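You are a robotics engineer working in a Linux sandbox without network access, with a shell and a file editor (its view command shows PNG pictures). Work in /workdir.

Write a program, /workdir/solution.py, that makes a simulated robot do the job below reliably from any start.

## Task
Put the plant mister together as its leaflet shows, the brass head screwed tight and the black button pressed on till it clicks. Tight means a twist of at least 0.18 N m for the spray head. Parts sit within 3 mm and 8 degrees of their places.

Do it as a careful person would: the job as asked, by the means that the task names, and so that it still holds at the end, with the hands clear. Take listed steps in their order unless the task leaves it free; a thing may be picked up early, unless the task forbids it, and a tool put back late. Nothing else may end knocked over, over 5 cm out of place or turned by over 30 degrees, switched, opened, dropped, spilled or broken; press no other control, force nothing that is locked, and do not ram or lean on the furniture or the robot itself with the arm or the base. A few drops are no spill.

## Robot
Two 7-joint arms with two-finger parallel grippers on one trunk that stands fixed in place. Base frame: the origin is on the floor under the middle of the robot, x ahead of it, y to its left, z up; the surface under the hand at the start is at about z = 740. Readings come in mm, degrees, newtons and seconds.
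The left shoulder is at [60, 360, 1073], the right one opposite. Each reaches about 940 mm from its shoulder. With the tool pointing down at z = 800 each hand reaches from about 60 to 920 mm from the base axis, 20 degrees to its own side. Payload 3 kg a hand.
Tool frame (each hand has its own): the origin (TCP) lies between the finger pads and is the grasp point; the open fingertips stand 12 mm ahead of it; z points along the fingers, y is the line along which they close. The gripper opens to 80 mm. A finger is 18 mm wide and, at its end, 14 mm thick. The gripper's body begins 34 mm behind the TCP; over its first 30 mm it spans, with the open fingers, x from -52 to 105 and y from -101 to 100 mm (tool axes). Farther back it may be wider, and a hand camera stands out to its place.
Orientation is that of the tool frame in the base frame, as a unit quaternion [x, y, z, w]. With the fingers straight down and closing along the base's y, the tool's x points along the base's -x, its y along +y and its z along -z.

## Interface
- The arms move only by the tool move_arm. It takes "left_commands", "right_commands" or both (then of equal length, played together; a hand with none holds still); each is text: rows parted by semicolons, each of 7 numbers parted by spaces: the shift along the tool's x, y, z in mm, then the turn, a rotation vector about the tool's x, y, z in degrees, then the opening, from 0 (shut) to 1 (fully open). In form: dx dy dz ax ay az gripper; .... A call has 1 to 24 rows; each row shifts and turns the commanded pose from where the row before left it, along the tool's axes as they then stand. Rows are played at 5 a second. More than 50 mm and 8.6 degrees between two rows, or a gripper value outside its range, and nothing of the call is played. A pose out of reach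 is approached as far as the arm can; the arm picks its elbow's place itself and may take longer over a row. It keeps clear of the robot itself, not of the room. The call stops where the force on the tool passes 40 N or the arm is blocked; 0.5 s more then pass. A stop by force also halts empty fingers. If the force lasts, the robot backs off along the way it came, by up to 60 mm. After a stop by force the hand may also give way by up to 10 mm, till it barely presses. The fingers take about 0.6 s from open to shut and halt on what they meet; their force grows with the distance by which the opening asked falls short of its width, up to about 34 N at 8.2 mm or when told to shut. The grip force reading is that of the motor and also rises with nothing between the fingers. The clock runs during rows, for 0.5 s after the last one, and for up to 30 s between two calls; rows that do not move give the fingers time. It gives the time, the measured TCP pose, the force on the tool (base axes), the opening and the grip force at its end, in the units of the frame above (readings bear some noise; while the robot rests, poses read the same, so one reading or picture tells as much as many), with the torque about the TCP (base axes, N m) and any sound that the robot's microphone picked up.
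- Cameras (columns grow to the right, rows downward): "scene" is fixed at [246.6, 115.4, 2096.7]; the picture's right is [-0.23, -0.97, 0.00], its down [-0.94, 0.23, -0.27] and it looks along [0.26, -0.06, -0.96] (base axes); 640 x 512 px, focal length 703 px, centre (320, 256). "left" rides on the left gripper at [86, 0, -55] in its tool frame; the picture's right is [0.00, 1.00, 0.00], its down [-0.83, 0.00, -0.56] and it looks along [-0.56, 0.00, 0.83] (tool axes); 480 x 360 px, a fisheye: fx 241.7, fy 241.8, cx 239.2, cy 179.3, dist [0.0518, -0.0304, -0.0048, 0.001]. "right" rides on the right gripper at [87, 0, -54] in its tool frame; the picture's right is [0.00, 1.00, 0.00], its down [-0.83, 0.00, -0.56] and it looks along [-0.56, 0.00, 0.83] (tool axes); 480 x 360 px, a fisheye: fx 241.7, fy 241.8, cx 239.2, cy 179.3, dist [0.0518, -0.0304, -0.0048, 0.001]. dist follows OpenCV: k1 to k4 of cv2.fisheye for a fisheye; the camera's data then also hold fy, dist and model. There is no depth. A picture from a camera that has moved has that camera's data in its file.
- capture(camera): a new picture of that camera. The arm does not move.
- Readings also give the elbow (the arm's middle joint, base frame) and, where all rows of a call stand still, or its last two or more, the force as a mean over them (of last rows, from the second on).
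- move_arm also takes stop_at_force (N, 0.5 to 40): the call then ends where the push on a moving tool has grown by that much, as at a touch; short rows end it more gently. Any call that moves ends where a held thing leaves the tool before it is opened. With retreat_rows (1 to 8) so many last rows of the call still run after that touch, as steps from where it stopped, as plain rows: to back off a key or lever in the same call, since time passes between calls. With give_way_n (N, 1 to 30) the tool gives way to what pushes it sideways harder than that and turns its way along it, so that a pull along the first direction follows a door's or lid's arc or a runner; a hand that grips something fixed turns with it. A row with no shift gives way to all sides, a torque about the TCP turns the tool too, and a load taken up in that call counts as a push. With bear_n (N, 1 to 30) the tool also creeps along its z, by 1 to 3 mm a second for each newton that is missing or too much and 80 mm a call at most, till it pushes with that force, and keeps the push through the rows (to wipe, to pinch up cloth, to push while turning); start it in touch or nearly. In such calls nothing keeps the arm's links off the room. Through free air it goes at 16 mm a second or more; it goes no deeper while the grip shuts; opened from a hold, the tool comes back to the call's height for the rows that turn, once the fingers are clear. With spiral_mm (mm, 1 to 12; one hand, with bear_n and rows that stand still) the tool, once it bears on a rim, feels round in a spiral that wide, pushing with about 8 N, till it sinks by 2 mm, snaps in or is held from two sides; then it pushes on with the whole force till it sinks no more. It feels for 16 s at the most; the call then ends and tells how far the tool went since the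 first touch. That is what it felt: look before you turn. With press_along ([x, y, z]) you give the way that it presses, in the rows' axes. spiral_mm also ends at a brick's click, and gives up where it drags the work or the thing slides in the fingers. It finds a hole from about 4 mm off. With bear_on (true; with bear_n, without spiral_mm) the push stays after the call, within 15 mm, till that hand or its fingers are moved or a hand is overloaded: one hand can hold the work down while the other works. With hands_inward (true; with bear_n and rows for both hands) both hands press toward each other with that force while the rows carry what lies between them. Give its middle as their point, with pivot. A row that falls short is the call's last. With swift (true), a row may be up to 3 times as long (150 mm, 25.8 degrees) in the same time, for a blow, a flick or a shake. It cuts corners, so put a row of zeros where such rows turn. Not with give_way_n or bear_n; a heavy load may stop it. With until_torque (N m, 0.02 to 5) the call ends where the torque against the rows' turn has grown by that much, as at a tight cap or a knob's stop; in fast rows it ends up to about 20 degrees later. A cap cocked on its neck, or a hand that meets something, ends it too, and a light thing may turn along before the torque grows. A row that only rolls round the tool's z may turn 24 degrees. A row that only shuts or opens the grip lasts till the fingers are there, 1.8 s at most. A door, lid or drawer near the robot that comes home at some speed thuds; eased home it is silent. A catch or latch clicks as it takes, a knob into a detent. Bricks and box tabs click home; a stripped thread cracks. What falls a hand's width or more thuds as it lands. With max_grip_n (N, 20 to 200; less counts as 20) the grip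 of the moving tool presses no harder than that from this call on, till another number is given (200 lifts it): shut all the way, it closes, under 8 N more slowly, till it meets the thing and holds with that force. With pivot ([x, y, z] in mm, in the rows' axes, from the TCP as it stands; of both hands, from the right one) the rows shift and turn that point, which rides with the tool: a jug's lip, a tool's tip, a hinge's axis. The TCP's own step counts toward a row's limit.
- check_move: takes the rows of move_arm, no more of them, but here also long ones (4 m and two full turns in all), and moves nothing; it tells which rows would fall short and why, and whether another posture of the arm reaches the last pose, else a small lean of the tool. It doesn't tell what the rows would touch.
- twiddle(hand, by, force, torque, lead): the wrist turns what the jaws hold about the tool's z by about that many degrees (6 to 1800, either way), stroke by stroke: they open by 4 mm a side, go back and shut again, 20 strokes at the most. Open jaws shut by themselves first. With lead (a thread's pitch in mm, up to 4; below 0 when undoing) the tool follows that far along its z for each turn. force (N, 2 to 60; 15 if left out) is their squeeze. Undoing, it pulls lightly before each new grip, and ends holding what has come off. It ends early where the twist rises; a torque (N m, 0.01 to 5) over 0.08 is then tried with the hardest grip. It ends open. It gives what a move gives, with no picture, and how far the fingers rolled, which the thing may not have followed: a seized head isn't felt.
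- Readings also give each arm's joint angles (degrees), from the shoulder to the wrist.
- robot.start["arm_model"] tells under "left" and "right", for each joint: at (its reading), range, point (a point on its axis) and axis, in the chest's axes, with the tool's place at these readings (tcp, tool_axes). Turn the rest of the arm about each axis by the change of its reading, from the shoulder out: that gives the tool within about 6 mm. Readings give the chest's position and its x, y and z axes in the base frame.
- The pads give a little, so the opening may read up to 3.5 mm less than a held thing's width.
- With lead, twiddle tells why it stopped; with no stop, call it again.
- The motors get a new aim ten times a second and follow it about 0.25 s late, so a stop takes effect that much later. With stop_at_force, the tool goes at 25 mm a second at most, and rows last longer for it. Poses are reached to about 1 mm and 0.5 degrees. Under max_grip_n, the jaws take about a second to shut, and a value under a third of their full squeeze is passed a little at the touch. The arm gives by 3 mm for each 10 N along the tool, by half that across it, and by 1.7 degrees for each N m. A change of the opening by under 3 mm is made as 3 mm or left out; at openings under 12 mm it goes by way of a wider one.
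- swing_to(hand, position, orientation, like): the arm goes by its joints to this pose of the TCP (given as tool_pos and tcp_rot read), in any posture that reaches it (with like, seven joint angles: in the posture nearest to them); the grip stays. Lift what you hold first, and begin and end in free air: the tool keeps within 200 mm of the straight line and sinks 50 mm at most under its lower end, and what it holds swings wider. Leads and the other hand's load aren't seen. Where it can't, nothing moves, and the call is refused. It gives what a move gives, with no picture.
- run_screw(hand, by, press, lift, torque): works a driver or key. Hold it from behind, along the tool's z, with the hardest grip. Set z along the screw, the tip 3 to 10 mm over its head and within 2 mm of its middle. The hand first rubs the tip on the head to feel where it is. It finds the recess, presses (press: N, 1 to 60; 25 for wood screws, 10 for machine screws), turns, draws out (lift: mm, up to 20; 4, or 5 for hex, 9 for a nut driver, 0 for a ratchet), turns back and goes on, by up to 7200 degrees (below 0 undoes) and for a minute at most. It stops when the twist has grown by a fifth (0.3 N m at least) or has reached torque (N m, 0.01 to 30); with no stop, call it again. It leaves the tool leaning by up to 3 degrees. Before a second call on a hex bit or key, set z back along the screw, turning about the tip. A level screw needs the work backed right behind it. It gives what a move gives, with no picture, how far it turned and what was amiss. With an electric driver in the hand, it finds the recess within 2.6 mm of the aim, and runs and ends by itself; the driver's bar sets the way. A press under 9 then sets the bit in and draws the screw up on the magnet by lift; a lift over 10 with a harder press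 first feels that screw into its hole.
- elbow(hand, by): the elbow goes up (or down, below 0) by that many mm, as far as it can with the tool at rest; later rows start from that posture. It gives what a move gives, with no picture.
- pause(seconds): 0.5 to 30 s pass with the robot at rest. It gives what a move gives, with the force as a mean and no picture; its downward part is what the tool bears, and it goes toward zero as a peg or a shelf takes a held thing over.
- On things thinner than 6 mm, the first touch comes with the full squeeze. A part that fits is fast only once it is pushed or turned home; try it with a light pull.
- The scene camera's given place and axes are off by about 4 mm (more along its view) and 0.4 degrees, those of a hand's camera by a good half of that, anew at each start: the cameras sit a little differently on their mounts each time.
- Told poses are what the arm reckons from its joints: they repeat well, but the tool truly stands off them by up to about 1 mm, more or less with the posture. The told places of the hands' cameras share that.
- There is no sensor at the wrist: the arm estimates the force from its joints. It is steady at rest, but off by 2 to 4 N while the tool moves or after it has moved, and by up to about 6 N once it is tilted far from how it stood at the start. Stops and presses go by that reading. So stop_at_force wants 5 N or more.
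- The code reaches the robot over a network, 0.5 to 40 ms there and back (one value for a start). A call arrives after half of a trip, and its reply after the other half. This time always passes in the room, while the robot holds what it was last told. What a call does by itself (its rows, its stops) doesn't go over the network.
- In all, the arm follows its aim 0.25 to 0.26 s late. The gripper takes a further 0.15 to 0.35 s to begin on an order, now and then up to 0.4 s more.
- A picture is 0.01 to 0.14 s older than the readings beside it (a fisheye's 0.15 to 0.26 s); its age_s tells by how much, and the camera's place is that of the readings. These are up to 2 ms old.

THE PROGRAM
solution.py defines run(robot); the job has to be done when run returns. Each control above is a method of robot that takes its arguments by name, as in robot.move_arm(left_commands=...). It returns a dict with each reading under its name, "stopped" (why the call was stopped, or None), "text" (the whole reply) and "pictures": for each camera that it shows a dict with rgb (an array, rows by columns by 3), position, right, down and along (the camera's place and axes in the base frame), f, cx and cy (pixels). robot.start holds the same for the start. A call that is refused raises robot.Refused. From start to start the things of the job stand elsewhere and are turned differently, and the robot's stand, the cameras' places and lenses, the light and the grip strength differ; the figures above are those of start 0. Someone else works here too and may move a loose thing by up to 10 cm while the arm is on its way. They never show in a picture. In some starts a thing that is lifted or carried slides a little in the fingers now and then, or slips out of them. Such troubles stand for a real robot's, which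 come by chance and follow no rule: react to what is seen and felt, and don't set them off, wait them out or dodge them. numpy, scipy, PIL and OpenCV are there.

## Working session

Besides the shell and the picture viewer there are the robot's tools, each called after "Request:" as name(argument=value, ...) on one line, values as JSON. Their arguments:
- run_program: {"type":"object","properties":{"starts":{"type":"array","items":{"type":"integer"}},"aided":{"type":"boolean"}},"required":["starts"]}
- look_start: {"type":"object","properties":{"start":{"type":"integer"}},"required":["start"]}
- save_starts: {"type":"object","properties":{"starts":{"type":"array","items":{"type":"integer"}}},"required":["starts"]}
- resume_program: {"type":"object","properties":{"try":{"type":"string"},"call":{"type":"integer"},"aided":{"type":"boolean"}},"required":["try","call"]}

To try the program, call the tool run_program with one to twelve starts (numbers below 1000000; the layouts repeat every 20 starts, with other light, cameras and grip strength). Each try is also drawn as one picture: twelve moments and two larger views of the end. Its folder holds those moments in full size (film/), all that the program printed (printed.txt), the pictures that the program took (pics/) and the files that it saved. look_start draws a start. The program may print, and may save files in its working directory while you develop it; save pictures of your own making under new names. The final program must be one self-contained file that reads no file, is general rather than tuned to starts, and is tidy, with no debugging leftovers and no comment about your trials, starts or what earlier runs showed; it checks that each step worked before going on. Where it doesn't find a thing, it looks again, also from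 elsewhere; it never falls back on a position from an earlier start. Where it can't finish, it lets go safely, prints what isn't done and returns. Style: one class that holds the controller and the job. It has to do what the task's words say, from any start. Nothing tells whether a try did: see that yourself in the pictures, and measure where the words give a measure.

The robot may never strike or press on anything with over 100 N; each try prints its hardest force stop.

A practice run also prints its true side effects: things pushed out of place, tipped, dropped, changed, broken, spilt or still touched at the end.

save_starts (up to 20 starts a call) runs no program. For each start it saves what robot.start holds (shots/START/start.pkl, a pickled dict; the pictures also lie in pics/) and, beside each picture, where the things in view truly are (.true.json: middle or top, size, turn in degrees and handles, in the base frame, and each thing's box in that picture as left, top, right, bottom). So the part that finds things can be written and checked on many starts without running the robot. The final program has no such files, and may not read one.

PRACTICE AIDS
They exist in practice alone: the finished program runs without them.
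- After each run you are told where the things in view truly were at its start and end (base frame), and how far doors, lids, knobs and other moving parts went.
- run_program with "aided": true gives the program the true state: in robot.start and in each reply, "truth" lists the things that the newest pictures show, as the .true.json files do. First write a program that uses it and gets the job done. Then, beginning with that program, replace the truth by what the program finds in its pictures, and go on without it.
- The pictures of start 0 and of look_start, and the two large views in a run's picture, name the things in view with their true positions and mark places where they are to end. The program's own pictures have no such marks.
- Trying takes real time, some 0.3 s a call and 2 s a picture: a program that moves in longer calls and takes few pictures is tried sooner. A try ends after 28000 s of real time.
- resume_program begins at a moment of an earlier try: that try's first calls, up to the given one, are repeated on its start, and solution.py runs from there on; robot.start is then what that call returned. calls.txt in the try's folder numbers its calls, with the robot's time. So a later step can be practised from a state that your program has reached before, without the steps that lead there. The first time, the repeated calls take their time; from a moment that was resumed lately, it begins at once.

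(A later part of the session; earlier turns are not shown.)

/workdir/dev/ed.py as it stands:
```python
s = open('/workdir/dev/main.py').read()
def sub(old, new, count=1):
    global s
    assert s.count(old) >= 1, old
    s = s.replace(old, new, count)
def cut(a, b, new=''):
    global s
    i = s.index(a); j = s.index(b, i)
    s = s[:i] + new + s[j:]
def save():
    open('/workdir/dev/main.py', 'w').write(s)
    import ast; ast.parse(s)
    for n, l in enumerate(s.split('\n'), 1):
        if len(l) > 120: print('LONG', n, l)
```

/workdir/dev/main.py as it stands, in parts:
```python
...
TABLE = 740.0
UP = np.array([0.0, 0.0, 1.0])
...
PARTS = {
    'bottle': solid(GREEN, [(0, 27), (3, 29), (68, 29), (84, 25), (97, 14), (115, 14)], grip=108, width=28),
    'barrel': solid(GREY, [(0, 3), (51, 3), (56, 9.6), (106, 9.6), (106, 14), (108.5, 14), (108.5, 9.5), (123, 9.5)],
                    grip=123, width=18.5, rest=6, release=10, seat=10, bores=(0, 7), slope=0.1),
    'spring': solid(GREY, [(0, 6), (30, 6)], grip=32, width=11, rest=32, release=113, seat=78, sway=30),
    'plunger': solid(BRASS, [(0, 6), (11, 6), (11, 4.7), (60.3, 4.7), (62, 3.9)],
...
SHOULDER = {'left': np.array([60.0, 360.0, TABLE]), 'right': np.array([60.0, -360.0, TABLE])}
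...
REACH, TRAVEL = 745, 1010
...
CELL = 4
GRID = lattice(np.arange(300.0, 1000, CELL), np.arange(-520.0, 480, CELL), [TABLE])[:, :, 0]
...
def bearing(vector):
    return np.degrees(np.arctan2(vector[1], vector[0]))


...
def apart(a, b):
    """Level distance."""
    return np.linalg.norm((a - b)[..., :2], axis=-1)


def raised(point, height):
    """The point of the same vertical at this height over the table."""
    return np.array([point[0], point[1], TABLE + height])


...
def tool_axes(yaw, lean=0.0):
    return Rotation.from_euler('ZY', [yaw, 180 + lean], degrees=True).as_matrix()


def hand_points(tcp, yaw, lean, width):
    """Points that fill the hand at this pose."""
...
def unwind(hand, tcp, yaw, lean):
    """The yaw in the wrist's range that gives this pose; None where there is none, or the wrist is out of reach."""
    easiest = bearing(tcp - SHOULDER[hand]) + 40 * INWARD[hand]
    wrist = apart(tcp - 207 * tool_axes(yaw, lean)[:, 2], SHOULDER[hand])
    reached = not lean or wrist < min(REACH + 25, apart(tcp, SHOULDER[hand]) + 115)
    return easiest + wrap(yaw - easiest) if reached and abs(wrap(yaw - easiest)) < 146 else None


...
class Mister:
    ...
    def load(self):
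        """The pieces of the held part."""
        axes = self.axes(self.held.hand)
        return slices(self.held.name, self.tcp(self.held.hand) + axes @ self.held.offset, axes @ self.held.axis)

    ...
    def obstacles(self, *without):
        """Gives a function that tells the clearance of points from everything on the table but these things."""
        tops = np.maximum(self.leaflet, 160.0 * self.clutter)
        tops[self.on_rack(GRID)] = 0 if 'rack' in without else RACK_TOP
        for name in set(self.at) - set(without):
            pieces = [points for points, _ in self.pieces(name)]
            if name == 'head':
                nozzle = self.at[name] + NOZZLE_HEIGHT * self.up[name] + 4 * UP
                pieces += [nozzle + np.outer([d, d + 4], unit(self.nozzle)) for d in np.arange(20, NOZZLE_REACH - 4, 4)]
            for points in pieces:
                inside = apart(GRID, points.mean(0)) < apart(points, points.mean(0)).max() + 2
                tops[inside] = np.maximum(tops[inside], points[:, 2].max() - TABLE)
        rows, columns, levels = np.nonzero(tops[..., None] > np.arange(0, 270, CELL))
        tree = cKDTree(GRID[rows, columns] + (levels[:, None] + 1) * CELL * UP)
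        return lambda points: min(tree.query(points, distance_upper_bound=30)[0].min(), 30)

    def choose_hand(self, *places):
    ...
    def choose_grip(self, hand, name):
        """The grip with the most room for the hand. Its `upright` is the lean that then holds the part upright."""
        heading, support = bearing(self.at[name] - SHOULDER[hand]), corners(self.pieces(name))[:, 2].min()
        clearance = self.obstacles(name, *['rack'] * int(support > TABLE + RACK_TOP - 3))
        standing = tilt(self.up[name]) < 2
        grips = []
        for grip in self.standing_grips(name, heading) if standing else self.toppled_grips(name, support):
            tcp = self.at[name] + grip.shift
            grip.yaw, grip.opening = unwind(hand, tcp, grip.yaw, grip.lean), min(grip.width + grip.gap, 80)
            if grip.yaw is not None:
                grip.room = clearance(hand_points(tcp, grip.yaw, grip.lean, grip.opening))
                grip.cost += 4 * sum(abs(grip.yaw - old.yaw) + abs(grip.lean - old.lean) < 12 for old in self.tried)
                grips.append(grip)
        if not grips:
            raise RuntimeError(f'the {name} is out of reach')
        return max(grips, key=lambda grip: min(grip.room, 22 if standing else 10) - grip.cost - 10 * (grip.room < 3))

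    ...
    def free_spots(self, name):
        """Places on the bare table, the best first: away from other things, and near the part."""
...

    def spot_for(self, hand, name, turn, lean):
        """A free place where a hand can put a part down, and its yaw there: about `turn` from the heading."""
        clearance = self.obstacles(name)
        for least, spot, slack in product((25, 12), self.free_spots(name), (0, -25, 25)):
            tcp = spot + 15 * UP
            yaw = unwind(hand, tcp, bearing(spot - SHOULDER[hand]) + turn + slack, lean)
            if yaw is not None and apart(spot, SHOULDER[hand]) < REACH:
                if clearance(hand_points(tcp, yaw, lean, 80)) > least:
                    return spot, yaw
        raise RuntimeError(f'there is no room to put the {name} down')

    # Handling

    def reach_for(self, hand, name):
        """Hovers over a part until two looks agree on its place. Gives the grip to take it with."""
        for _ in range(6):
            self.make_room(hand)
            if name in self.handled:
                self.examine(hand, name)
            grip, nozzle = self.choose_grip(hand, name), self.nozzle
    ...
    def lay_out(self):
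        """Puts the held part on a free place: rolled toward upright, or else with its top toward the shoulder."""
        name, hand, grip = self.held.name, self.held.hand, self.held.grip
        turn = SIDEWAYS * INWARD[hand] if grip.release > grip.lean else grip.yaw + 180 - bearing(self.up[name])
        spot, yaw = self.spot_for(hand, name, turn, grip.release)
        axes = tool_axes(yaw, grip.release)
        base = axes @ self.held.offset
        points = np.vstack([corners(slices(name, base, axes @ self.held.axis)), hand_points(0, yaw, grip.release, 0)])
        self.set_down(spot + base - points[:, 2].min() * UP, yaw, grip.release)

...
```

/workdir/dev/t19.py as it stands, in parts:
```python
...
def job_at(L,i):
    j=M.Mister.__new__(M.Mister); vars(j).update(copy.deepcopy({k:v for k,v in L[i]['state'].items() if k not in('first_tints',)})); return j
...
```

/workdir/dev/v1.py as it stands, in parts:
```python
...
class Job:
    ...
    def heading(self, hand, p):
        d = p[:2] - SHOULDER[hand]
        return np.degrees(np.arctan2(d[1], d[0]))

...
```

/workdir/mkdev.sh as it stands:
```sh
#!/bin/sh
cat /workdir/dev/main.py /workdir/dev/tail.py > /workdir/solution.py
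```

```bash
cd /workdir; for s in 26 23; do echo == $s; grep -E "grip|TOSS|pick|find barrel 3" runs/039_start$s/dev.txt | cut -c1-130; done; python3 - <<'E'
import pickle
L=pickle.load(open('/workdir/runs/039_start23/log.pkl','rb'))
for e in L:
    if e['stopped']: print(e['n'],e['tag'][-30:],e['right_tool_pos'],e['right_force'])
E
```

```text
== 26
27 pick left barrel w 18.4 inhand err [-0.5 -1.   0. ]
51 TOSSED barrel 84 [709.0, -100.0, 750.0]
66 find barrel 3 True tilt 84 b 74 true 84 err [ 0.2 -0.2  0. ] at [ 709. -100.  750.]
66 grip right barrel yaw 74 lean 0 upright None release 0 w 6 room 30
72 pick right barrel w 4.6 inhand err [ 61.3  -0.1 -18.1]
94 find barrel 3 True tilt 84 b -157 true 84 err [-0.4 -0.2  0. ] at [ 650. -186.  750.]
94 grip right barrel yaw 23 lean 0 upright None release 0 w 6 room 30
100 pick right barrel w 4.6 inhand err [-60.7  -0.2 -17. ]
121 find barrel 3 True tilt 84 b -160 true 84 err [ 0.3 -0.2  0. ] at [ 649. -181.  750.]
121 grip right barrel yaw 20 lean 0 upright 84 release None w 18 room 12
127 pick right barrel w 18.2 inhand err [-60.5   0.7 -16.9]
151 TOSSED barrel 84 [775.0, -212.0, 750.0]
165 find barrel 3 True tilt 84 b 93 true 84 err [ 0.2 -0.1  0. ] at [ 775. -212.  750.]
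165 grip right barrel yaw 43 lean -25 upright None release -25 w 51 room 4
203 find barrel 3 True tilt 84 b 49 true 84 err [-0.1  0.2  0. ] at [ 749. -227.  750.]
203 grip right barrel yaw 49 lean 0 upright None release 0 w 6 room 30
209 pick right barrel w 4.4 inhand err [ 61.1  -0.2 -15. ]
231 find barrel 3 True tilt 84 b -163 true 84 err [-0.2  0.1  1. ] at [ 647. -176.  749.]
231 grip right barrel yaw 17 lean 0 upright 84 release None w 18 room 14
237 pick right barrel w 18.1 inhand err [-61.    0.3 -15.1]
== 23
27 pick left barrel w 18.4 inhand err [-0.  -1.2 -0. ]
50 TOSSED barrel 84 [734.0, -152.0, 750.0]
65 find barrel 3 True tilt 84 b 83 true 84 err [ 0.3 -1.   0. ] at [ 734. -152.  750.]
65 grip right barrel yaw 83 lean 0 upright None release 0 w 6 room 2
71 pick right barrel w 4.8 inhand err [ 62.2  -0.9 -14.8]
94 find barrel 3 True tilt 84 b 162 true 84 err [ 0.5 -0.7  0. ] at [ 528. -239.  750.]
94 grip right barrel yaw -18 lean 0 upright 84 release None w 18 room 30
100 pick right barrel w 18.4 inhand err [-61.   -1.1 -17.5]
125 TOSSED barrel 84 [775.0, -83.0, 750.0]
139 find barrel 3 True tilt 84 b -91 true 84 err [-0.3  0.2  0. ] at [775. -83. 750.]
139 grip right barrel yaw 89 lean 0 upright 84 release None w 18 room 1
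174 find barrel 3 True tilt 84 b -91 true 84 err [-0.1 -0.2  0. ] at [775. -83. 750.]
174 grip right barrel yaw 89 lean 0 upright 84 release None w 18 room 0
209 find barrel 3 True tilt 84 b -91 true 84 err [-0.1 -0.   0. ] at [775. -83. 750.]
209 grip right barrel yaw 89 lean -25 upright None release -25 w 19 room 1
244 find barrel 3 True tilt 84 b -91 true 84 err [-0. -0.  0.] at [775. -83. 750.]
244 grip right barrel yaw 39 lean 0 upright None release 0 w 51 room 1
282 find barrel 3 True tilt 84 b -125 true 84 err [ 0.  -0.3  1. ] at [796. -75. 749.]
282 grip right barrel yaw 55 lean 0 upright 84 release None w 18 room 0
288 pick right barrel w 18.4 inhand err [-60.9  -0.5 -15.9]
103 toss/glide [775.5, -195.9, 1011.7] [-2.9, -0.7, 4.4]
142 take/pick/pick/move/glide [773.2, -144.0, 836.4] [-1.4, -0.2, -0.6]
177 take/pick/pick/move/glide [775.0, -144.8, 826.0] [-0.8, -0.3, 0.4]
212 take/pick/pick/move/glide [774.9, -82.8, 829.2] [0.1, -0.6, -1.9]
```

```bash
cd /workdir/dev; python3 - <<'E'
from ed import *
sub("""        return lambda points: min(tree.query(points, distance_upper_bound=30)[0].min(), 30)
""","""
        def clearance(points):
            below = ndimage.map_coordinates(tops, ((points - GRID[0, 0])[:, :2] / CELL).T, order=0)
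            height = (points[:, 2] - TABLE - below)[below > 0].min(initial=0)
            return height or min(tree.query(points, distance_upper_bound=30)[0].min(), 30)
        return clearance
""")
sub('''"""Gives a function that tells the clearance of points from everything on the table but these things."""''',
    '''"""Gives a function that tells the clearance of points from everything on the table but these things; where
        they lie inside something, it is negative."""''')
save()
E
cat > t32.py <<'E'
from t19 import *
for r,i,h,n in (('039_start23',139,'right','barrel'),('039_start23',65,'right','barrel'),('039_start23',282,'right','barrel'),('039_start26',165,'right','barrel'),('039_start26',66,'right','barrel'),('039_start26',94,'right','barrel')):
    L=load('/workdir/runs/'+r); j=job_at(L,i+1); j.tried=[]
    for k in range(3):
        g=j.choose_grip(h,n); j.tried.append(g); print(r,i,'yaw',round(g.yaw),'lean',g.lean,'up',g.upright,'w',round(g.width),'room',round(g.room),'cost',round(g.cost,1))
E
python3 t32.py
```

```text
039_start23 139 yaw 139 lean 45 up None w 51 room -27 cost 8.1
039_start23 139 yaw 139 lean 45 up None w 51 room -27 cost 12.1
039_start23 139 yaw -41 lean -25 up None w 51 room -32 cost 7.4
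039_start23 65 yaw 83 lean 0 up None w 6 room 2 cost 3.7
039_start23 65 yaw 133 lean 25 up None w 51 room 2 cost 7.4
039_start23 65 yaw 83 lean 0 up None w 6 room 2 cost 7.7
039_start23 282 yaw 185 lean 45 up None w 51 room 2 cost 8.1
039_start23 282 yaw 185 lean 45 up None w 51 room 2 cost 12.1
039_start23 282 yaw 5 lean -25 up None w 51 room -5 cost 7.4
039_start26 165 yaw 43 lean -25 up None w 51 room 4 cost 7.4
039_start26 165 yaw 43 lean -25 up None w 51 room 4 cost 11.4
039_start26 165 yaw 43 lean -25 up None w 51 room 4 cost 15.4
039_start26 66 yaw 74 lean 0 up None w 6 room 30 cost 3.7
039_start26 66 yaw 74 lean -25 up None w 6 room 30 cost 4.4
039_start26 66 yaw 74 lean 25 up None w 6 room 21 cost 4.4
039_start26 94 yaw 23 lean 0 up None w 6 room 30 cost 3.7
039_start26 94 yaw 23 lean -25 up None w 6 room 22 cost 4.4
039_start26 94 yaw 23 lean 25 up None w 6 room 30 cost 4.4
```

```bash
cd /workdir/dev; python3 - <<'E'
from ed import *
cut("    def spot_for(self","    # Handling",'''    def spot_for(self, turn, lean):
        """A free place where the held part can be put down and taken up again by its top, and the hand's yaw for
        putting it down: about `turn` from the heading."""
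        name, hand = self.held.name, self.held.hand
        clearance, top = self.obstacles(name), self.held.offset + PARTS[name].grip * self.held.axis
        for least, spot, slack in product((25, 12, 6), self.free_spots(name), (0, -25, 25)):
            tcp = spot + 15 * UP
            yaw = unwind(hand, tcp, bearing(spot - SHOULDER[hand]) + turn + slack, lean)
            if yaw is not None and apart(spot, SHOULDER[hand]) < REACH:
                axes = tool_axes(yaw, lean)
                again = hand_points(raised(tcp + axes @ top, 15), bearing(axes @ self.held.axis) + 180, 0, 40)
                if clearance(np.vstack([hand_points(tcp, yaw, lean, 80), again])) > least:
                    return spot, yaw
        raise RuntimeError(f'there is no room to put the {name} down')

''')
sub("self.spot_for(hand, name, turn, grip.release)","self.spot_for(turn, grip.release)")
sub("grip.cost += 4 * sum(","grip.cost += 12 * sum(")
save()
E
awk 'length>120' main.py; cd ..; ./mkdev.sh
```

```text
(no output)
```

Request:
run_program(starts=[82,70,71,73,74,76,77,78,80,81,84,99], aided=true)

```text
start 82: the program ran to its end; ended at 497 s after 354 calls; force stops 0; side effects: none; picture: runs/040_start82/film.png
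truly, at the start (base frame, mm): mister bottle middle [626.0, -205.0, 797.0], turned -109.0 degrees; pump barrel middle [649.0, -22.0, 807.0], turned -86.0 degrees; pump spring middle [651.0, -71.0, 788.0], turned -86.0 degrees; pump plunger middle [654.0, -121.0, 793.0], turned -86.0 degrees; spray head middle [550.0, -299.0, 756.0], turned 178.0 degrees; thumb button middle [561.0, -68.0, 748.0], turned 161.0 degrees; corner post middle [487.0, -510.0, 819.0], turned 0.0 degrees; corner post middle [487.0, -560.0, 819.0], turned -90.0 degrees; pump parts holder middle [651.0, -71.0, 761.0], turned -86.0 degrees; clear pane middle [637.0, -519.0, 803.0], turned 0.0 degrees; corner post middle [487.0, -610.0, 819.0], turned -90.0 degrees; clear pane middle [637.0, -563.0, 803.0], turned 0.0 degrees; corner post middle [487.0, -660.0, 819.0], turned -180.0 degrees; clear pane middle [637.0, -607.0, 803.0], turned 0.0 degrees; post holder middle [487.0, -585.0, 753.0], turned -90.0 degrees
truly, at the end (base frame, mm): mister bottle middle [514.0, -176.0, 797.0], turned -158.0 degrees; pump plunger middle [514.0, -176.0, 881.0], turned 61.0 degrees; spray head middle [524.0, -181.0, 861.0], turned 153.0 degrees; thumb button middle [513.0, -176.0, 911.0], turned 160.0 degrees; corner post middle [487.0, -510.0, 819.0], turned 0.0 degrees; corner post middle [487.0, -560.0, 819.0], turned -90.0 degrees; corner post middle [487.0, -610.0, 819.0], turned -90.0 degrees; corner post middle [487.0, -660.0, 819.0], turned -180.0 degrees; post holder middle [487.0, -585.0, 753.0], turned -90.0 degrees; clear pane middle [637.0, -519.0, 803.0], turned 0.0 degrees; clear pane middle [637.0, -563.0, 803.0], turned 0.0 degrees; clear pane middle [637.0, -607.0, 803.0], turned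 0.0 degrees; clear pane middle [637.0, -651.0, 803.0], turned 0.0 degrees; pane holder middle [637.0, -585.0, 753.0], turned -90.0 degrees
Trying again: the right hand was stopped: stopped in row 6 (right hand): the held thing left the tool; the commanded pose is now the measured one.
The mister is put together.

start 70: the program ran to its end; ended at 428 s after 310 calls; force stops 0; side effects: none; picture: runs/040_start70/film.png
truly, at the start (base frame, mm): mister bottle middle [670.0, 93.0, 797.0], turned 178.0 degrees; pump barrel middle [593.0, 268.0, 807.0], turned -64.0 degrees; pump spring middle [614.0, 223.0, 788.0], turned -64.0 degrees; pump plunger middle [635.0, 178.0, 793.0], turned -64.0 degrees; spray head middle [733.0, -164.0, 756.0], turned 79.0 degrees; thumb button middle [756.0, -9.0, 748.0], turned -79.0 degrees; corner post middle [587.0, -310.0, 819.0], turned 0.0 degrees; corner post middle [587.0, -360.0, 819.0], turned -90.0 degrees; clear pane middle [737.0, -319.0, 803.0], turned 0.0 degrees; corner post middle [587.0, -410.0, 819.0], turned -90.0 degrees; clear pane middle [737.0, -363.0, 803.0], turned 0.0 degrees; clear pane middle [737.0, -407.0, 803.0], turned 0.0 degrees; corner post middle [587.0, -460.0, 819.0], turned -180.0 degrees; post holder middle [587.0, -385.0, 753.0], turned -90.0 degrees; clear pane middle [737.0, -451.0, 803.0], turned 0.0 degrees; pane holder middle [737.0, -385.0, 753.0], turned -90.0 degrees
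truly, at the end (base frame, mm): mister bottle middle [633.0, 24.0, 797.0], turned -64.0 degrees; pump plunger middle [633.0, 24.0, 881.0], turned 49.0 degrees; spray head middle [644.0, 21.0, 861.0], turned 167.0 degrees; thumb button middle [633.0, 24.0, 911.0], turned -82.0 degrees; corner post middle [587.0, -460.0, 819.0], turned -180.0 degrees; corner post middle [587.0, -410.0, 819.0], turned -90.0 degrees; corner post middle [587.0, -360.0, 819.0], turned -90.0 degrees; corner post middle [587.0, -310.0, 819.0], turned 0.0 degrees; post holder middle [587.0, -385.0, 753.0], turned -90.0 degrees; clear pane middle [737.0, -451.0, 803.0], turned 0.0 degrees; clear pane middle [737.0, -407.0, 803.0], turned 0.0 degrees
The mister is put together.

start 71: the program ran to its end; ended at 411 s after 303 calls; force stops 0; side effects: none; picture: runs/040_start71/film.png
truly, at the start (base frame, mm): mister bottle middle [547.0, -19.0, 797.0], turned 141.0 degrees; pump barrel middle [577.0, 205.0, 807.0], turned -69.0 degrees; pump spring middle [594.0, 158.0, 788.0], turned -69.0 degrees; pump plunger middle [612.0, 112.0, 793.0], turned -69.0 degrees; spray head middle [633.0, -123.0, 756.0], turned -65.0 degrees; thumb button middle [683.0, -38.0, 748.0], turned 54.0 degrees; corner post middle [487.0, -410.0, 819.0], turned 0.0 degrees; corner post middle [487.0, -460.0, 819.0], turned -90.0 degrees; pump parts holder middle [594.0, 158.0, 761.0], turned -69.0 degrees; clear pane middle [637.0, -419.0, 803.0], turned 0.0 degrees; corner post middle [487.0, -510.0, 819.0], turned -90.0 degrees; clear pane middle [637.0, -463.0, 803.0], turned 0.0 degrees; post holder middle [487.0, -485.0, 753.0], turned -90.0 degrees; corner post middle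 [487.0, -560.0, 819.0], turned -180.0 degrees; clear pane middle [637.0, -507.0, 803.0], turned 0.0 degrees; pane holder middle [637.0, -485.0, 753.0], turned -90.0 degrees
truly, at the end (base frame, mm): mister bottle middle [558.0, -4.0, 797.0], turned -25.0 degrees; pump plunger middle [558.0, -4.0, 881.0], turned 112.0 degrees; spray head middle [568.0, -7.0, 861.0], turned 163.0 degrees; thumb button middle [558.0, -4.0, 911.0], turned 52.0 degrees; corner post middle [487.0, -460.0, 819.0], turned -90.0 degrees; corner post middle [487.0, -510.0, 819.0], turned -90.0 degrees; corner post middle [487.0, -410.0, 819.0], turned 0.0 degrees; corner post middle [487.0, -560.0, 819.0], turned -180.0 degrees; post holder middle [487.0, -485.0, 753.0], turned -90.0 degrees; clear pane middle [637.0, -463.0, 803.0], turned 0.0 degrees; clear pane middle [637.0, -507.0, 803.0], turned 0.0 degrees; clear pane middle [637.0, -419.0, 803.0], turned 0.0 degrees; clear pane middle [637.0, -551.0, 803.0], turned 0.0 degrees; pane holder middle [637.0, -485.0, 753.0], turned -90.0 degrees
The mister is put together.

start 73: the program ran to its end; ended at 398 s after 289 calls; force stops 0; side effects: none; picture: runs/040_start73/film.png
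truly, at the start (base frame, mm): mister bottle middle [611.0, -92.0, 797.0], turned 124.0 degrees; pump barrel middle [780.0, 151.0, 807.0], turned -109.0 degrees; pump spring middle [763.0, 105.0, 788.0], turned -109.0 degrees; pump plunger middle [747.0, 58.0, 793.0], turned -109.0 degrees; spray head middle [786.0, -256.0, 756.0], turned 15.0 degrees; thumb button middle [774.0, -131.0, 748.0], turned 98.0 degrees; corner post middle [587.0, -460.0, 819.0], turned 0.0 degrees; corner post middle [587.0, -510.0, 819.0], turned -90.0 degrees; corner post middle [587.0, -560.0, 819.0], turned -90.0 degrees; clear pane middle [737.0, -469.0, 803.0], turned 0.0 degrees; pump parts holder middle [763.0, 105.0, 761.0], turned -109.0 degrees; clear pane middle [737.0, -513.0, 803.0], turned 0.0 degrees; corner post middle [587.0, -610.0, 819.0], turned -180.0 degrees; post holder middle [587.0, -535.0, 753.0], turned -90.0 degrees; clear pane middle [737.0, -557.0, 803.0], turned 0.0 degrees; pane holder middle [737.0, -535.0, 753.0], turned -90.0 degrees
truly, at the end (base frame, mm): mister bottle middle [624.0, -87.0, 797.0], turned -88.0 degrees; pump plunger middle [624.0, -87.0, 881.0], turned 74.0 degrees; spray head middle [634.0, -91.0, 861.0], turned 159.0 degrees; thumb button middle [624.0, -87.0, 911.0], turned 101.0 degrees; corner post middle [587.0, -460.0, 819.0], turned 0.0 degrees; corner post middle [587.0, -510.0, 819.0], turned -90.0 degrees; corner post middle [587.0, -560.0, 819.0], turned -90.0 degrees; corner post middle [587.0, -610.0, 819.0], turned -180.0 degrees; post holder middle [587.0, -535.0, 753.0], turned -90.0 degrees; clear pane middle [737.0, -469.0, 803.0], turned 0.0 degrees; clear pane middle [737.0, -513.0, 803.0], turned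 0.0 degrees; clear pane middle [737.0, -557.0, 803.0], turned 0.0 degrees
The mister is put together.

start 74: the program ran to its end; ended at 423 s after 302 calls; force stops 0; side effects: none; picture: runs/040_start74/film.png
truly, at the start (base frame, mm): mister bottle middle [537.0, -45.0, 797.0], turned 9.0 degrees; pump barrel middle [724.0, 162.0, 807.0], turned -78.0 degrees; pump spring middle [732.0, 114.0, 788.0], turned -78.0 degrees; pump plunger middle [742.0, 65.0, 793.0], turned -78.0 degrees; spray head middle [595.0, -218.0, 756.0], turned 157.0 degrees; thumb button middle [630.0, -56.0, 748.0], turned 60.0 degrees; corner post middle [587.0, -410.0, 819.0], turned 0.0 degrees; corner post middle [587.0, -460.0, 819.0], turned -90.0 degrees; clear pane middle [737.0, -419.0, 803.0], turned 0.0 degrees; corner post middle [587.0, -510.0, 819.0], turned -90.0 degrees; clear pane middle [737.0, -463.0, 803.0], turned 0.0 degrees; pump parts holder middle [732.0, 114.0, 761.0], turned -78.0 degrees; corner post middle [587.0, -560.0, 819.0], turned -180.0 degrees; clear pane middle [737.0, -507.0, 803.0], turned 0.0 degrees; post holder middle [587.0, -485.0, 753.0], turned -90.0 degrees; clear pane middle [737.0, -551.0, 803.0], turned 0.0 degrees
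truly, at the end (base frame, mm): mister bottle middle [548.0, -36.0, 797.0], turned -17.0 degrees; pump plunger middle [548.0, -35.0, 881.0], turned -117.0 degrees; spray head middle [558.0, -40.0, 861.0], turned 156.0 degrees; thumb button middle [548.0, -35.0, 911.0], turned 50.0 degrees; corner post middle [587.0, -460.0, 819.0], turned -90.0 degrees; corner post middle [587.0, -510.0, 819.0], turned -90.0 degrees; corner post middle [587.0, -410.0, 819.0], turned 0.0 degrees; corner post middle [587.0, -560.0, 819.0], turned -180.0 degrees; post holder middle [587.0, -485.0, 753.0], turned -90.0 degrees; clear pane middle [737.0, -463.0, 803.0], turned 0.0 degrees; clear pane middle [737.0, -507.0, 803.0], turned 0.0 degrees; clear pane middle [737.0, -419.0, 803.0], turned 0.0 degrees; clear pane middle [737.0, -551.0, 803.0], turned 0.0 degrees
The mister is put together.

start 76: the program ran to its end; ended at 452 s after 335 calls; force stops 0; side effects: none; picture: runs/040_start76/film.png
truly, at the start (base frame, mm): mister bottle middle [641.0, -79.0, 797.0], turned 94.0 degrees; pump barrel middle [608.0, 119.0, 807.0], turned -71.0 degrees; pump spring middle [622.0, 72.0, 788.0], turned -71.0 degrees; pump plunger middle [638.0, 25.0, 793.0], turned -71.0 degrees; spray head middle [562.0, -169.0, 756.0], turned -2.0 degrees; thumb button middle [668.0, -194.0, 748.0], turned -159.0 degrees; corner post middle [537.0, -460.0, 819.0], turned 0.0 degrees; corner post middle [537.0, -510.0, 819.0], turned -90.0 degrees; clear pane middle [687.0, -469.0, 803.0], turned 0.0 degrees; corner post middle [537.0, -560.0, 819.0], turned -90.0 degrees; pump parts holder middle [622.0, 72.0, 761.0], turned -71.0 degrees; clear pane middle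 [687.0, -513.0, 803.0], turned 0.0 degrees; post holder middle [537.0, -535.0, 753.0], turned -90.0 degrees; corner post middle [537.0, -610.0, 819.0], turned -180.0 degrees; clear pane middle [687.0, -557.0, 803.0], turned 0.0 degrees; pane holder middle [687.0, -535.0, 753.0], turned -90.0 degrees
truly, at the end (base frame, mm): mister bottle middle [508.0, -34.0, 797.0], turned -117.0 degrees; pump plunger middle [508.0, -34.0, 881.0], turned 122.0 degrees; spray head middle [517.0, -40.0, 861.0], turned 150.0 degrees; thumb button middle [508.0, -34.0, 911.0], turned -151.0 degrees; corner post middle [537.0, -460.0, 819.0], turned 0.0 degrees; corner post middle [537.0, -510.0, 819.0], turned -90.0 degrees; corner post middle [537.0, -560.0, 819.0], turned -90.0 degrees; corner post middle [537.0, -610.0, 819.0], turned -180.0 degrees; post holder middle [537.0, -535.0, 753.0], turned -90.0 degrees; clear pane middle [687.0, -469.0, 803.0], turned 0.0 degrees; clear pane middle [687.0, -513.0, 803.0], turned 0.0 degrees; clear pane middle [687.0, -557.0, 803.0], turned 0.0 degrees; clear pane middle [687.0, -601.0, 803.0], turned 0.0 degrees; pane holder middle [687.0, -535.0, 753.0], turned -90.0 degrees
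The mister is put together.

start 77: the program ran to its end; ended at 396 s after 288 calls; force stops 0; side effects: none; picture: runs/040_start77/film.png
truly, at the start (base frame, mm): mister bottle middle [630.0, 21.0, 797.0], turned 145.0 degrees; pump barrel middle [666.0, 222.0, 807.0], turned -90.0 degrees; pump spring middle [665.0, 173.0, 788.0], turned -90.0 degrees; pump plunger middle [665.0, 123.0, 793.0], turned -90.0 degrees; spray head middle [591.0, -155.0, 756.0], turned 54.0 degrees; thumb button middle [555.0, -4.0, 748.0], turned 27.0 degrees; corner post middle [487.0, -410.0, 819.0], turned 0.0 degrees; clear pane middle [637.0, -419.0, 803.0], turned 0.0 degrees; pump parts holder middle [665.0, 173.0, 761.0], turned -90.0 degrees; corner post middle [487.0, -460.0, 819.0], turned -90.0 degrees; clear pane middle [637.0, -463.0, 803.0], turned 0.0 degrees; clear pane middle [637.0, -507.0, 803.0], turned 0.0 degrees; corner post middle [487.0, -510.0, 819.0], turned -90.0 degrees; mister leaflet middle [876.0, -19.0, 873.0], turned -87.0 degrees; pane holder middle [637.0, -485.0, 753.0], turned -90.0 degrees; post holder middle [487.0, -485.0, 753.0], turned -90.0 degrees
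truly, at the end (base frame, mm): mister bottle middle [644.0, 16.0, 797.0], turned -96.0 degrees; pump plunger middle [645.0, 15.0, 881.0], turned -7.0 degrees; spray head middle [655.0, 13.0, 861.0], turned 164.0 degrees; thumb button middle [645.0, 15.0, 911.0], turned 37.0 degrees; corner post middle [487.0, -460.0, 819.0], turned -90.0 degrees; corner post middle [487.0, -510.0, 819.0], turned -90.0 degrees; corner post middle [487.0, -410.0, 819.0], turned 0.0 degrees; corner post middle [487.0, -560.0, 819.0], turned -180.0 degrees; post holder middle [487.0, -485.0, 753.0], turned -90.0 degrees; clear pane middle [637.0, -463.0, 803.0], turned 0.0 degrees; clear pane middle [637.0, -507.0, 803.0], turned 0.0 degrees; clear pane middle [637.0, -419.0, 803.0], turned 0.0 degrees; clear pane middle [637.0, -551.0, 803.0], turned 0.0 degrees; pane holder middle [637.0, -485.0, 753.0], turned -90.0 degrees
The mister is put together.

start 78: the program ran to its end; ended at 415 s after 312 calls; force stops 0; side effects: none; picture: runs/040_start78/film.png
truly, at the start (base frame, mm): mister bottle middle [699.0, 241.0, 797.0], turned -89.0 degrees; pump barrel middle [602.0, 214.0, 807.0], turned -87.0 degrees; pump spring middle [603.0, 165.0, 788.0], turned -87.0 degrees; pump plunger middle [606.0, 115.0, 793.0], turned -87.0 degrees; spray head middle [641.0, 47.0, 756.0], turned 1.0 degrees; thumb button middle [702.0, -296.0, 748.0], turned 118.0 degrees; mister leaflet middle [937.0, -39.0, 873.0], turned -81.0 degrees; pump parts holder middle [603.0, 165.0, 761.0], turned -87.0 degrees
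truly, at the end (base frame, mm): mister bottle middle [504.0, 7.0, 797.0], turned 50.0 degrees; pump plunger middle [505.0, 7.0, 881.0], turned 75.0 degrees; spray head middle [515.0, 3.0, 861.0], turned 158.0 degrees; thumb button middle [505.0, 7.0, 911.0], turned -164.0 degrees; corner post middle [537.0, -460.0, 819.0], turned -90.0 degrees; corner post middle [537.0, -510.0, 819.0], turned -90.0 degrees; corner post middle [537.0, -410.0, 819.0], turned 0.0 degrees; corner post middle [537.0, -560.0, 819.0], turned 180.0 degrees; post holder middle [537.0, -485.0, 753.0], turned -90.0 degrees; clear pane middle [687.0, -463.0, 803.0], turned 0.0 degrees; clear pane middle [687.0, -507.0, 803.0], turned 0.0 degrees; clear pane middle [687.0, -419.0, 803.0], turned 0.0 degrees; clear pane middle [687.0, -551.0, 803.0], turned 0.0 degrees; pane holder middle [687.0, -485.0, 753.0], turned -90.0 degrees
The mister is put together.

start 80: the program ran to its end; ended at 547 s after 372 calls; force stops 0; side effects: none; picture: runs/040_start80/film.png
truly, at the start (base frame, mm): mister bottle middle [594.0, -36.0, 797.0], turned 178.0 degrees; pump barrel middle [649.0, 225.0, 807.0], turned -63.0 degrees; pump spring middle [669.0, 181.0, 788.0], turned -63.0 degrees; pump plunger middle [692.0, 136.0, 793.0], turned -63.0 degrees; spray head middle [522.0, -144.0, 756.0], turned 89.0 degrees; thumb button middle [753.0, 21.0, 748.0], turned -58.0 degrees; corner post middle [487.0, -310.0, 819.0], turned 0.0 degrees; corner post middle [487.0, -360.0, 819.0], turned -90.0 degrees; pump parts holder middle [669.0, 181.0, 761.0], turned -63.0 degrees; clear pane middle [637.0, -319.0, 803.0], turned 0.0 degrees; corner post middle [487.0,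 -410.0, 819.0], turned -90.0 degrees; clear pane middle [637.0, -363.0, 803.0], turned 0.0 degrees; clear pane middle [637.0, -407.0, 803.0], turned 0.0 degrees; post holder middle [487.0, -385.0, 753.0], turned -90.0 degrees; corner post middle [487.0, -460.0, 819.0], turned -180.0 degrees; pane holder middle [637.0, -385.0, 753.0], turned -90.0 degrees
truly, at the end (base frame, mm): mister bottle middle [613.0, -24.0, 797.0], turned 157.0 degrees; pump plunger middle [613.0, -24.0, 881.0], turned -79.0 degrees; spray head middle [623.0, -28.0, 861.0], turned 158.0 degrees; thumb button middle [613.0, -24.0, 911.0], turned -66.0 degrees; corner post middle [487.0, -460.0, 819.0], turned -180.0 degrees; corner post middle [487.0, -410.0, 819.0], turned -90.0 degrees; corner post middle [487.0, -360.0, 819.0], turned -90.0 degrees; corner post middle [487.0, -310.0, 819.0], turned 0.0 degrees; post holder middle [487.0, -385.0, 753.0], turned -90.0 degrees; clear pane middle [637.0, -451.0, 803.0], turned 0.0 degrees; clear pane middle [637.0, -407.0, 803.0], turned 0.0 degrees; clear pane middle [637.0, -363.0, 803.0], turned 0.0 degrees; clear pane middle [637.0, -319.0, 803.0], turned 0.0 degrees; pane holder middle [637.0, -385.0, 753.0], turned -90.0 degrees
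Trying again: the right hand was stopped: stopped in row 4 (right hand): the held thing left the tool; the commanded pose is now the measured one.
The mister is put together.

start 81: the program ran to its end; ended at 445 s after 327 calls; force stops 0; side effects: none; picture: runs/040_start81/film.png
truly, at the start (base frame, mm): mister bottle middle [600.0, 149.0, 797.0], turned -120.0 degrees; pump barrel middle [724.0, 272.0, 807.0], turned -70.0 degrees; pump spring middle [739.0, 225.0, 788.0], turned -70.0 degrees; pump plunger middle [756.0, 178.0, 793.0], turned -70.0 degrees; spray head middle [723.0, -47.0, 756.0], turned -161.0 degrees; thumb button middle [789.0, -202.0, 748.0], turned -87.0 degrees; corner post middle [587.0, -360.0, 819.0], turned 0.0 degrees; corner post middle [587.0, -410.0, 819.0], turned -90.0 degrees; clear pane middle [737.0, -369.0, 803.0], turned 0.0 degrees; corner post middle [587.0, -460.0, 819.0], turned -90.0 degrees; clear pane middle [737.0, -413.0, 803.0], turned 0.0 degrees; post holder middle [587.0, -435.0, 753.0], turned -90.0 degrees; corner post middle [587.0, -510.0, 819.0], turned -180.0 degrees; pump parts holder middle [739.0, 225.0, 761.0], turned -70.0 degrees; clear pane middle [737.0, -457.0, 803.0], turned 0.0 degrees; pane holder middle [737.0, -435.0, 753.0], turned -90.0 degrees
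truly, at the end (base frame, mm): mister bottle middle [604.0, 161.0, 797.0], turned -139.0 degrees; pump plunger middle [605.0, 162.0, 881.0], turned -101.0 degrees; spray head middle [616.0, 161.0, 861.0], turned 176.0 degrees; thumb button middle [605.0, 162.0, 911.0], turned -117.0 degrees; corner post middle [587.0, -460.0, 819.0], turned -90.0 degrees; corner post middle [587.0, -510.0, 819.0], turned -180.0 degrees; corner post middle [587.0, -410.0, 819.0], turned -90.0 degrees; corner post middle [587.0, -360.0, 819.0], turned 0.0 degrees; post holder middle [587.0, -435.0, 753.0], turned -90.0 degrees; clear pane middle [737.0, -501.0, 803.0], turned 0.0 degrees; clear pane middle [737.0, -457.0, 803.0], turned 0.0 degrees; clear pane middle [737.0, -413.0, 803.0], turned 0.0 degrees; clear pane middle [737.0, -369.0, 803.0], turned 0.0 degrees
The mister is put together.

start 84: the program ran to its end; ended at 439 s after 330 calls; force stops 0; side effects: none; picture: runs/040_start84/film.png
truly, at the start (base frame, mm): mister bottle middle [685.0, 141.0, 797.0], turned -60.0 degrees; pump barrel middle [646.0, 41.0, 807.0], turned -108.0 degrees; pump spring middle [629.0, -6.0, 788.0], turned -108.0 degrees; pump plunger middle [614.0, -53.0, 793.0], turned -108.0 degrees; spray head middle [668.0, -158.0, 756.0], turned 61.0 degrees; thumb button middle [447.0, -66.0, 748.0], turned 96.0 degrees; pump parts holder middle [629.0, -6.0, 761.0], turned -108.0 degrees; corner post middle [487.0, -460.0, 819.0], turned 0.0 degrees; clear pane middle [637.0, -469.0, 803.0], turned 0.0 degrees; mister leaflet middle [886.0, -29.0, 873.0], turned -92.0 degrees; corner post middle [487.0, -510.0, 819.0], turned -90.0 degrees
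truly, at the end (base frame, mm): mister bottle middle [578.0, 169.0, 797.0], turned 111.0 degrees; pump plunger middle [578.0, 169.0, 881.0], turned 66.0 degrees; spray head middle [589.0, 171.0, 861.0], turned -169.0 degrees; thumb button middle [578.0, 168.0, 911.0], turned 110.0 degrees; corner post middle [487.0, -460.0, 819.0], turned 0.0 degrees; corner post middle [487.0, -510.0, 819.0], turned -90.0 degrees; corner post middle [487.0, -560.0, 819.0], turned -90.0 degrees; corner post middle [487.0, -610.0, 819.0], turned 180.0 degrees; post holder middle [487.0, -535.0, 753.0], turned -90.0 degrees; clear pane middle [637.0, -469.0, 803.0], turned 0.0 degrees; clear pane middle [637.0, -513.0, 803.0], turned 0.0 degrees; clear pane middle [637.0, -557.0, 803.0], turned 0.0 degrees; clear pane middle [637.0, -601.0, 803.0], turned 0.0 degrees; pane holder middle [637.0, -535.0, 753.0], turned -90.0 degrees
The mister is put together.

start 99: the program ran to its end; ended at 506 s after 351 calls; force stops 0; side effects: none; picture: runs/040_start99/film.png
truly, at the start (base frame, mm): mister bottle middle [701.0, -335.0, 797.0], turned 27.0 degrees; pump barrel middle [665.0, 38.0, 807.0], turned -72.0 degrees; pump spring middle [678.0, -9.0, 788.0], turned -72.0 degrees; pump plunger middle [694.0, -57.0, 793.0], turned -72.0 degrees; spray head middle [773.0, 71.0, 756.0], turned 100.0 degrees; thumb button middle [683.0, -183.0, 748.0], turned 83.0 degrees; corner post middle [587.0, -460.0, 819.0], turned 0.0 degrees; corner post middle [587.0, -510.0, 819.0], turned -90.0 degrees; corner post middle [587.0, -560.0, 819.0], turned -90.0 degrees; pump parts holder middle [678.0, -9.0, 761.0], turned -72.0 degrees; corner post middle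 [587.0, -610.0, 819.0], turned 180.0 degrees; clear pane middle [737.0, -469.0, 803.0], turned 0.0 degrees; post holder middle [587.0, -535.0, 753.0], turned -90.0 degrees; clear pane middle [737.0, -513.0, 803.0], turned 0.0 degrees; clear pane middle [737.0, -557.0, 803.0], turned 0.0 degrees; clear pane middle [737.0, -601.0, 803.0], turned 0.0 degrees
truly, at the end (base frame, mm): mister bottle middle [551.0, -178.0, 797.0], turned 106.0 degrees; pump plunger middle [552.0, -178.0, 881.0], turned 24.0 degrees; spray head middle [561.0, -183.0, 861.0], turned 151.0 degrees; thumb button middle [552.0, -178.0, 911.0], turned 64.0 degrees; corner post middle [587.0, -460.0, 819.0], turned 0.0 degrees; corner post middle [587.0, -510.0, 819.0], turned -90.0 degrees; corner post middle [587.0, -560.0, 819.0], turned -90.0 degrees; corner post middle [587.0, -610.0, 819.0], turned 180.0 degrees; post holder middle [587.0, -535.0, 753.0], turned -90.0 degrees; clear pane middle [737.0, -469.0, 803.0], turned 0.0 degrees; clear pane middle [737.0, -513.0, 803.0], turned 0.0 degrees; clear pane middle [737.0, -557.0, 803.0], turned 0.0 degrees
Trying again: the right hand was stopped: stopped in row 1 (right hand): the held thing left the tool; the commanded pose is now the measured one.
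The mister is put together.
```

```bash
cd /workdir; grep -hE "twist|area|END" runs/040*/dev.txt | sed 's/np.float64//g' | cut -c1-200 | sort -k2,2 -s; for s in 82 80 99; do grep -E "find|grip " runs/040_start$s/dev.txt | grep -v twist | cut -c1-120; done; grep -h "lowered" runs/040*/dev.txt runs/037*/dev.txt | awk '{print $3,$5,$7}' | sort | uniq -c
```

```text
310 END {'bottle': ((0.0), (0.0), 0), 'barrel': ((0.0), (10.0), 0), 'spring': ((1.0), (78.0), 0), 'plunger': ((0.0), (110.0), 0), 'head': ((0.6), (105.0), 0), 'button': ((0.0), (164.0), 0)}
303 END {'bottle': ((0.0), (0.0), 0), 'barrel': ((0.0), (10.0), 0), 'spring': ((0.0), (78.0), 0), 'plunger': ((0.0), (110.0), 0), 'head': ((0.6), (105.0), 0), 'button': ((0.0), (164.0), 0)}
289 END {'bottle': ((0.0), (0.0), 0), 'barrel': ((0.0), (10.0), 0), 'spring': ((1.0), (78.0), 0), 'plunger': ((0.0), (110.0), 0), 'head': ((0.3), (105.0), 0), 'button': ((0.0), (164.0), 0)}
302 END {'bottle': ((0.0), (0.0), 0), 'barrel': ((0.0), (10.0), 0), 'spring': ((1.0), (78.0), 0), 'plunger': ((1.0), (110.0), 0), 'head': ((0.5), (105.0), 0), 'button': ((1.0), (164.0), 0)}
335 END {'bottle': ((0.0), (0.0), 0), 'barrel': ((1.0), (10.0), 0), 'spring': ((1.4), (78.0), 0), 'plunger': ((0.0), (110.0), 0), 'head': ((0.7), (105.0), 0), 'button': ((0.0), (164.0), 0)}
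288 END {'bottle': ((0.0), (0.0), 0), 'barrel': ((1.0), (10.0), 0), 'spring': ((1.0), (78.0), 0), 'plunger': ((1.4), (110.0), 0), 'head': ((0.4), (105.0), 0), 'button': ((1.4), (164.0), 0)}
312 END {'bottle': ((0.0), (0.0), 0), 'barrel': ((1.0), (10.0), 0), 'spring': ((0.0), (78.0), 0), 'plunger': ((1.0), (110.0), 0), 'head': ((0.8), (105.0), 0), 'button': ((1.0), (164.0), 0)}
372 END {'bottle': ((0.0), (0.0), 0), 'barrel': ((1.0), (10.0), 0), 'spring': ((24.2), (78.0), 0), 'plunger': ((0.0), (110.0), 0), 'head': ((0.2), (105.0), 0), 'button': ((0.0), (164.0), 0)}
327 END {'bottle': ((0.0), (0.0), 0), 'barrel': ((1.0), (10.0), 0), 'spring': ((0.0), (78.0), 0), 'plunger': ((1.4), (110.0), 0), 'head': ((1.3), (105.0), 0), 'button': ((1.4), (164.0), 0)}
354 END {'bottle': ((0.0), (0.0), 0), 'barrel': ((0.0), (10.0), 0), 'spring': ((1.0), (78.0), 0), 'plunger': ((0.0), (110.0), 1), 'head': ((0.2), (105.0), 0), 'button': ((1.0), (164.0), 1)}
330 END {'bottle': ((0.0), (0.0), 0), 'barrel': ((0.0), (10.0), 0), 'spring': ((1.0), (78.0), 0), 'plunger': ((0.0), (110.0), 0), 'head': ((0.2), (105.0), 0), 'button': ((1.0), (164.0), 0)}
351 END {'bottle': ((0.0), (0.0), 0), 'barrel': ((1.0), (10.0), 0), 'spring': ((0.0), (78.0), 0), 'plunger': ((1.0), (110.0), 0), 'head': ((0.5), (105.0), 0), 'button': ((1.0), (164.0), 0)}
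83 area spring True [58.25]
65 area spring True [57.25]
62 area spring True [60.75]
65 area spring True [38.75]
110 area spring True [46.25]
65 area spring True [59.0]
86 area spring True [71.0]
63 area spring True [50.5]
65 area spring True [59.5]
83 area spring True [54.5]
86 area spring True [59.75]
125 area spring True [67.5]
275 twist 0.41 calls 28 head went 7.0 grip 26.6 h 105.0
268 twist 0.53 calls 24 head went 5.0 grip 29.4 h 105.0
253 twist 0.54 calls 25 head went 6.0 grip 24.3 h 105.0
266 twist 0.56 calls 25 head went 8.0 grip 37.3 h 105.0
300 twist 0.45 calls 27 head went 6.0 grip 25.2 h 105.0
253 twist 0.5 calls 23 head went 5.0 grip 40.4 h 105.0
277 twist 0.54 calls 25 head went 8.0 grip 43.4 h 105.0
336 twist 0.54 calls 26 head went 10.0 grip 36.7 h 105.0
269 twist 0.43 calls 27 head went 9.0 grip 29.8 h 105.0
319 twist 0.51 calls 24 head went 5.0 grip 32.4 h 105.0
295 twist 0.4 calls 28 head went 7.0 grip 25.4 h 105.0
316 twist 0.56 calls 24 head went 7.0 grip 43.5 h 105.0
112 find plunger 4 True tilt 91 b -91 true 91 err [-0.1 -2.  -0.5] at [ 660. -186.  746.]
126 find plunger 3 True tilt 91 b -90 true 91 err [ 0.6  0.2 -0.5] at [ 660. -186.  746.]
126 grip right plunger yaw 90 lean -1.4320961841649194 upright 90 release None w 9 room 8
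117 find head 4 True tilt 107 b -126 true 107 err [ 7.3 -9.4  3.1] at [498. -33. 754.]
131 find head 3 True tilt 107 b -125 true 107 err [ 7.4 -7.4  3.1] at [498. -33. 754.]
131 grip right head yaw 55 lean -30 upright None release 52 w 37 room 13
162 find head 3 True tilt 0 b 0 true 0 err [ 0.4 -0.1  0.1] at [493.  76. 756.]
162 grip right head yaw -55 lean 0 upright 0 release None w 36 room 30
46 find bottle 4 True tilt 0 b 0 true 0 err [ 0.3 -3.1  0.5] at [ 701. -335.  797.]
60 find bottle 3 True tilt 0 b 0 true 0 err [ 0.3 -0.7  0.5] at [ 701. -335.  797.]
60 grip right bottle yaw 30 lean 0 upright 0 release None w 28 room 22
     11 barrel 3 0
     11 barrel 4 0
      9 button 3 0
      1 button 3 1
     11 button 4 0
      8 head 2 0
     13 head 3 0
      9 plunger 2 0
     11 plunger 3 0
      1 plunger 3 1
     10 spring 2 0
     12 spring 3 0
```

View /workdir/runs/040_start80/film.png

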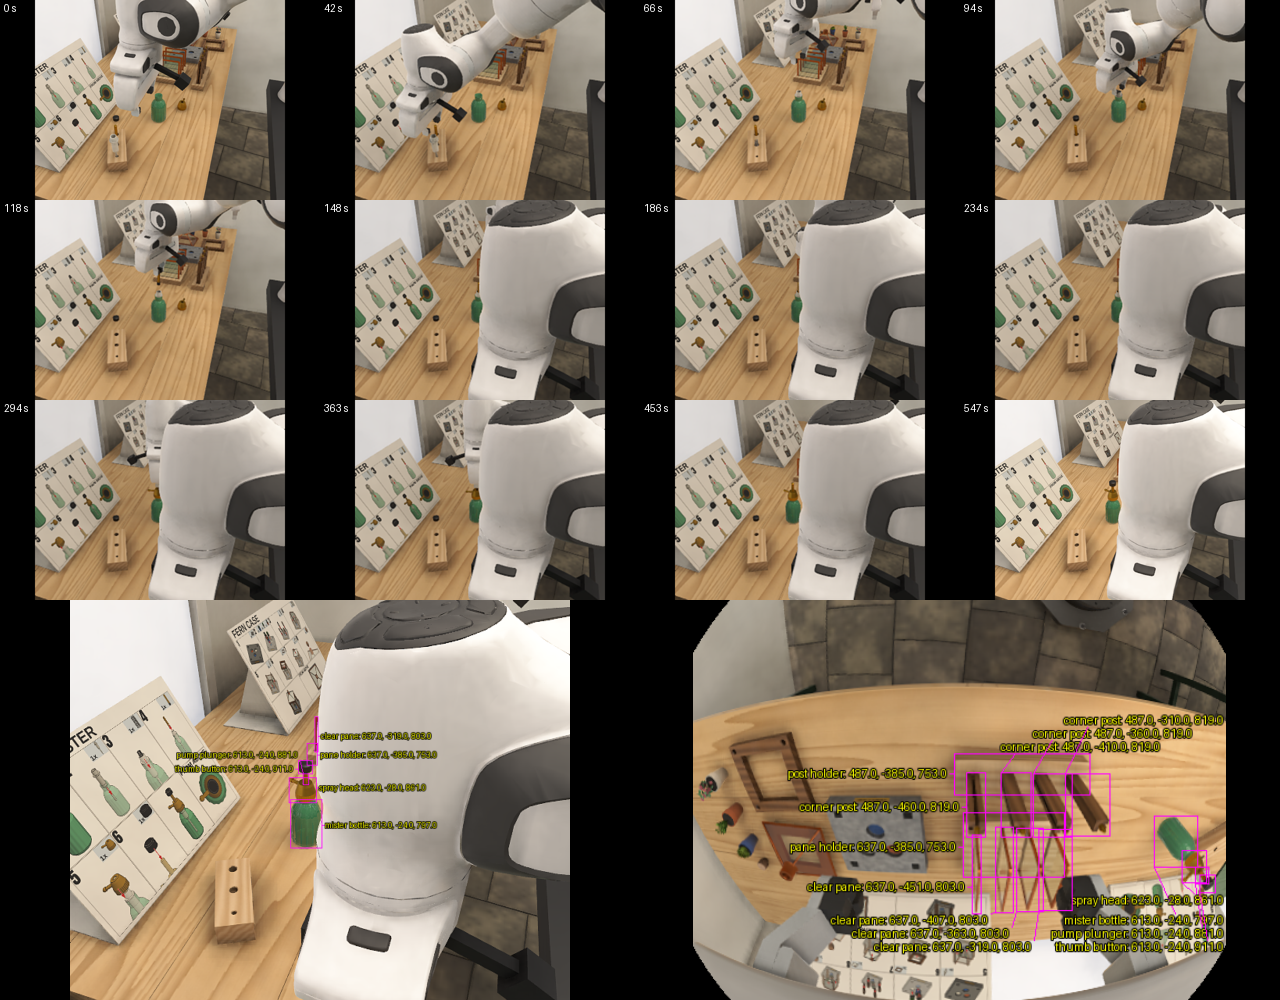

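```bash
cd /workdir; for r in 03[2-9] 040; do for f in runs/${r}_*/dev.txt; do awk -v f=$f '/ sits /{n=$1; line=$0; getline nx; split(nx,a," "); kind=(a[1]==n && (a[2]=="survey"||a[2]=="find"))?"survey":"close"; split(line,b," "); print kind,b[3],b[4],b[5],b[6],b[8],f}' $f; done; done > /tmp/s.txt; python3 - <<'E'
import collections,numpy as np
D=collections.defaultdict(list)
for l in open('/tmp/s.txt'):
    k,n,r,s,d,h,f=l.split(); D[k,n,r].append((float(s),float(d),h,f[5:-8]))
for k,v in sorted(D.items()):
    print(k,len(v),'score min',sorted(x[0] for x in v)[:4],'dist max',sorted(x[1] for x in v)[-4:], v[:4] if k[2]=='False' else '')
E
```

```text
('close', 'barrel', 'True') 46 score min [0.41, 0.48, 0.52, 0.54] dist max [2.0, 2.0, 2.2, 3.2] 
('close', 'button', 'True') 36 score min [0.49, 0.58, 0.61, 0.71] dist max [2.0, 2.1, 2.2, 3.0] 
('close', 'head', 'True') 38 score min [0.49, 0.5, 0.5, 0.5] dist max [2.2, 2.2, 2.3, 2.5] 
('close', 'plunger', 'True') 45 score min [0.86, 0.92, 0.94, 0.94] dist max [1.2, 1.3, 1.3, 1.6] 
('survey', 'barrel', 'True') 2 score min [0.62, 0.67] dist max [0.9, 1.6] 
('survey', 'head', 'True') 26 score min [0.64, 0.66, 0.66, 0.66] dist max [2.0, 2.0, 2.1, 2.3] 
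('survey', 'plunger', 'True') 35 score min [0.77, 0.77, 0.78, 0.78] dist max [2.0, 2.0, 2.3, 2.4] 
```

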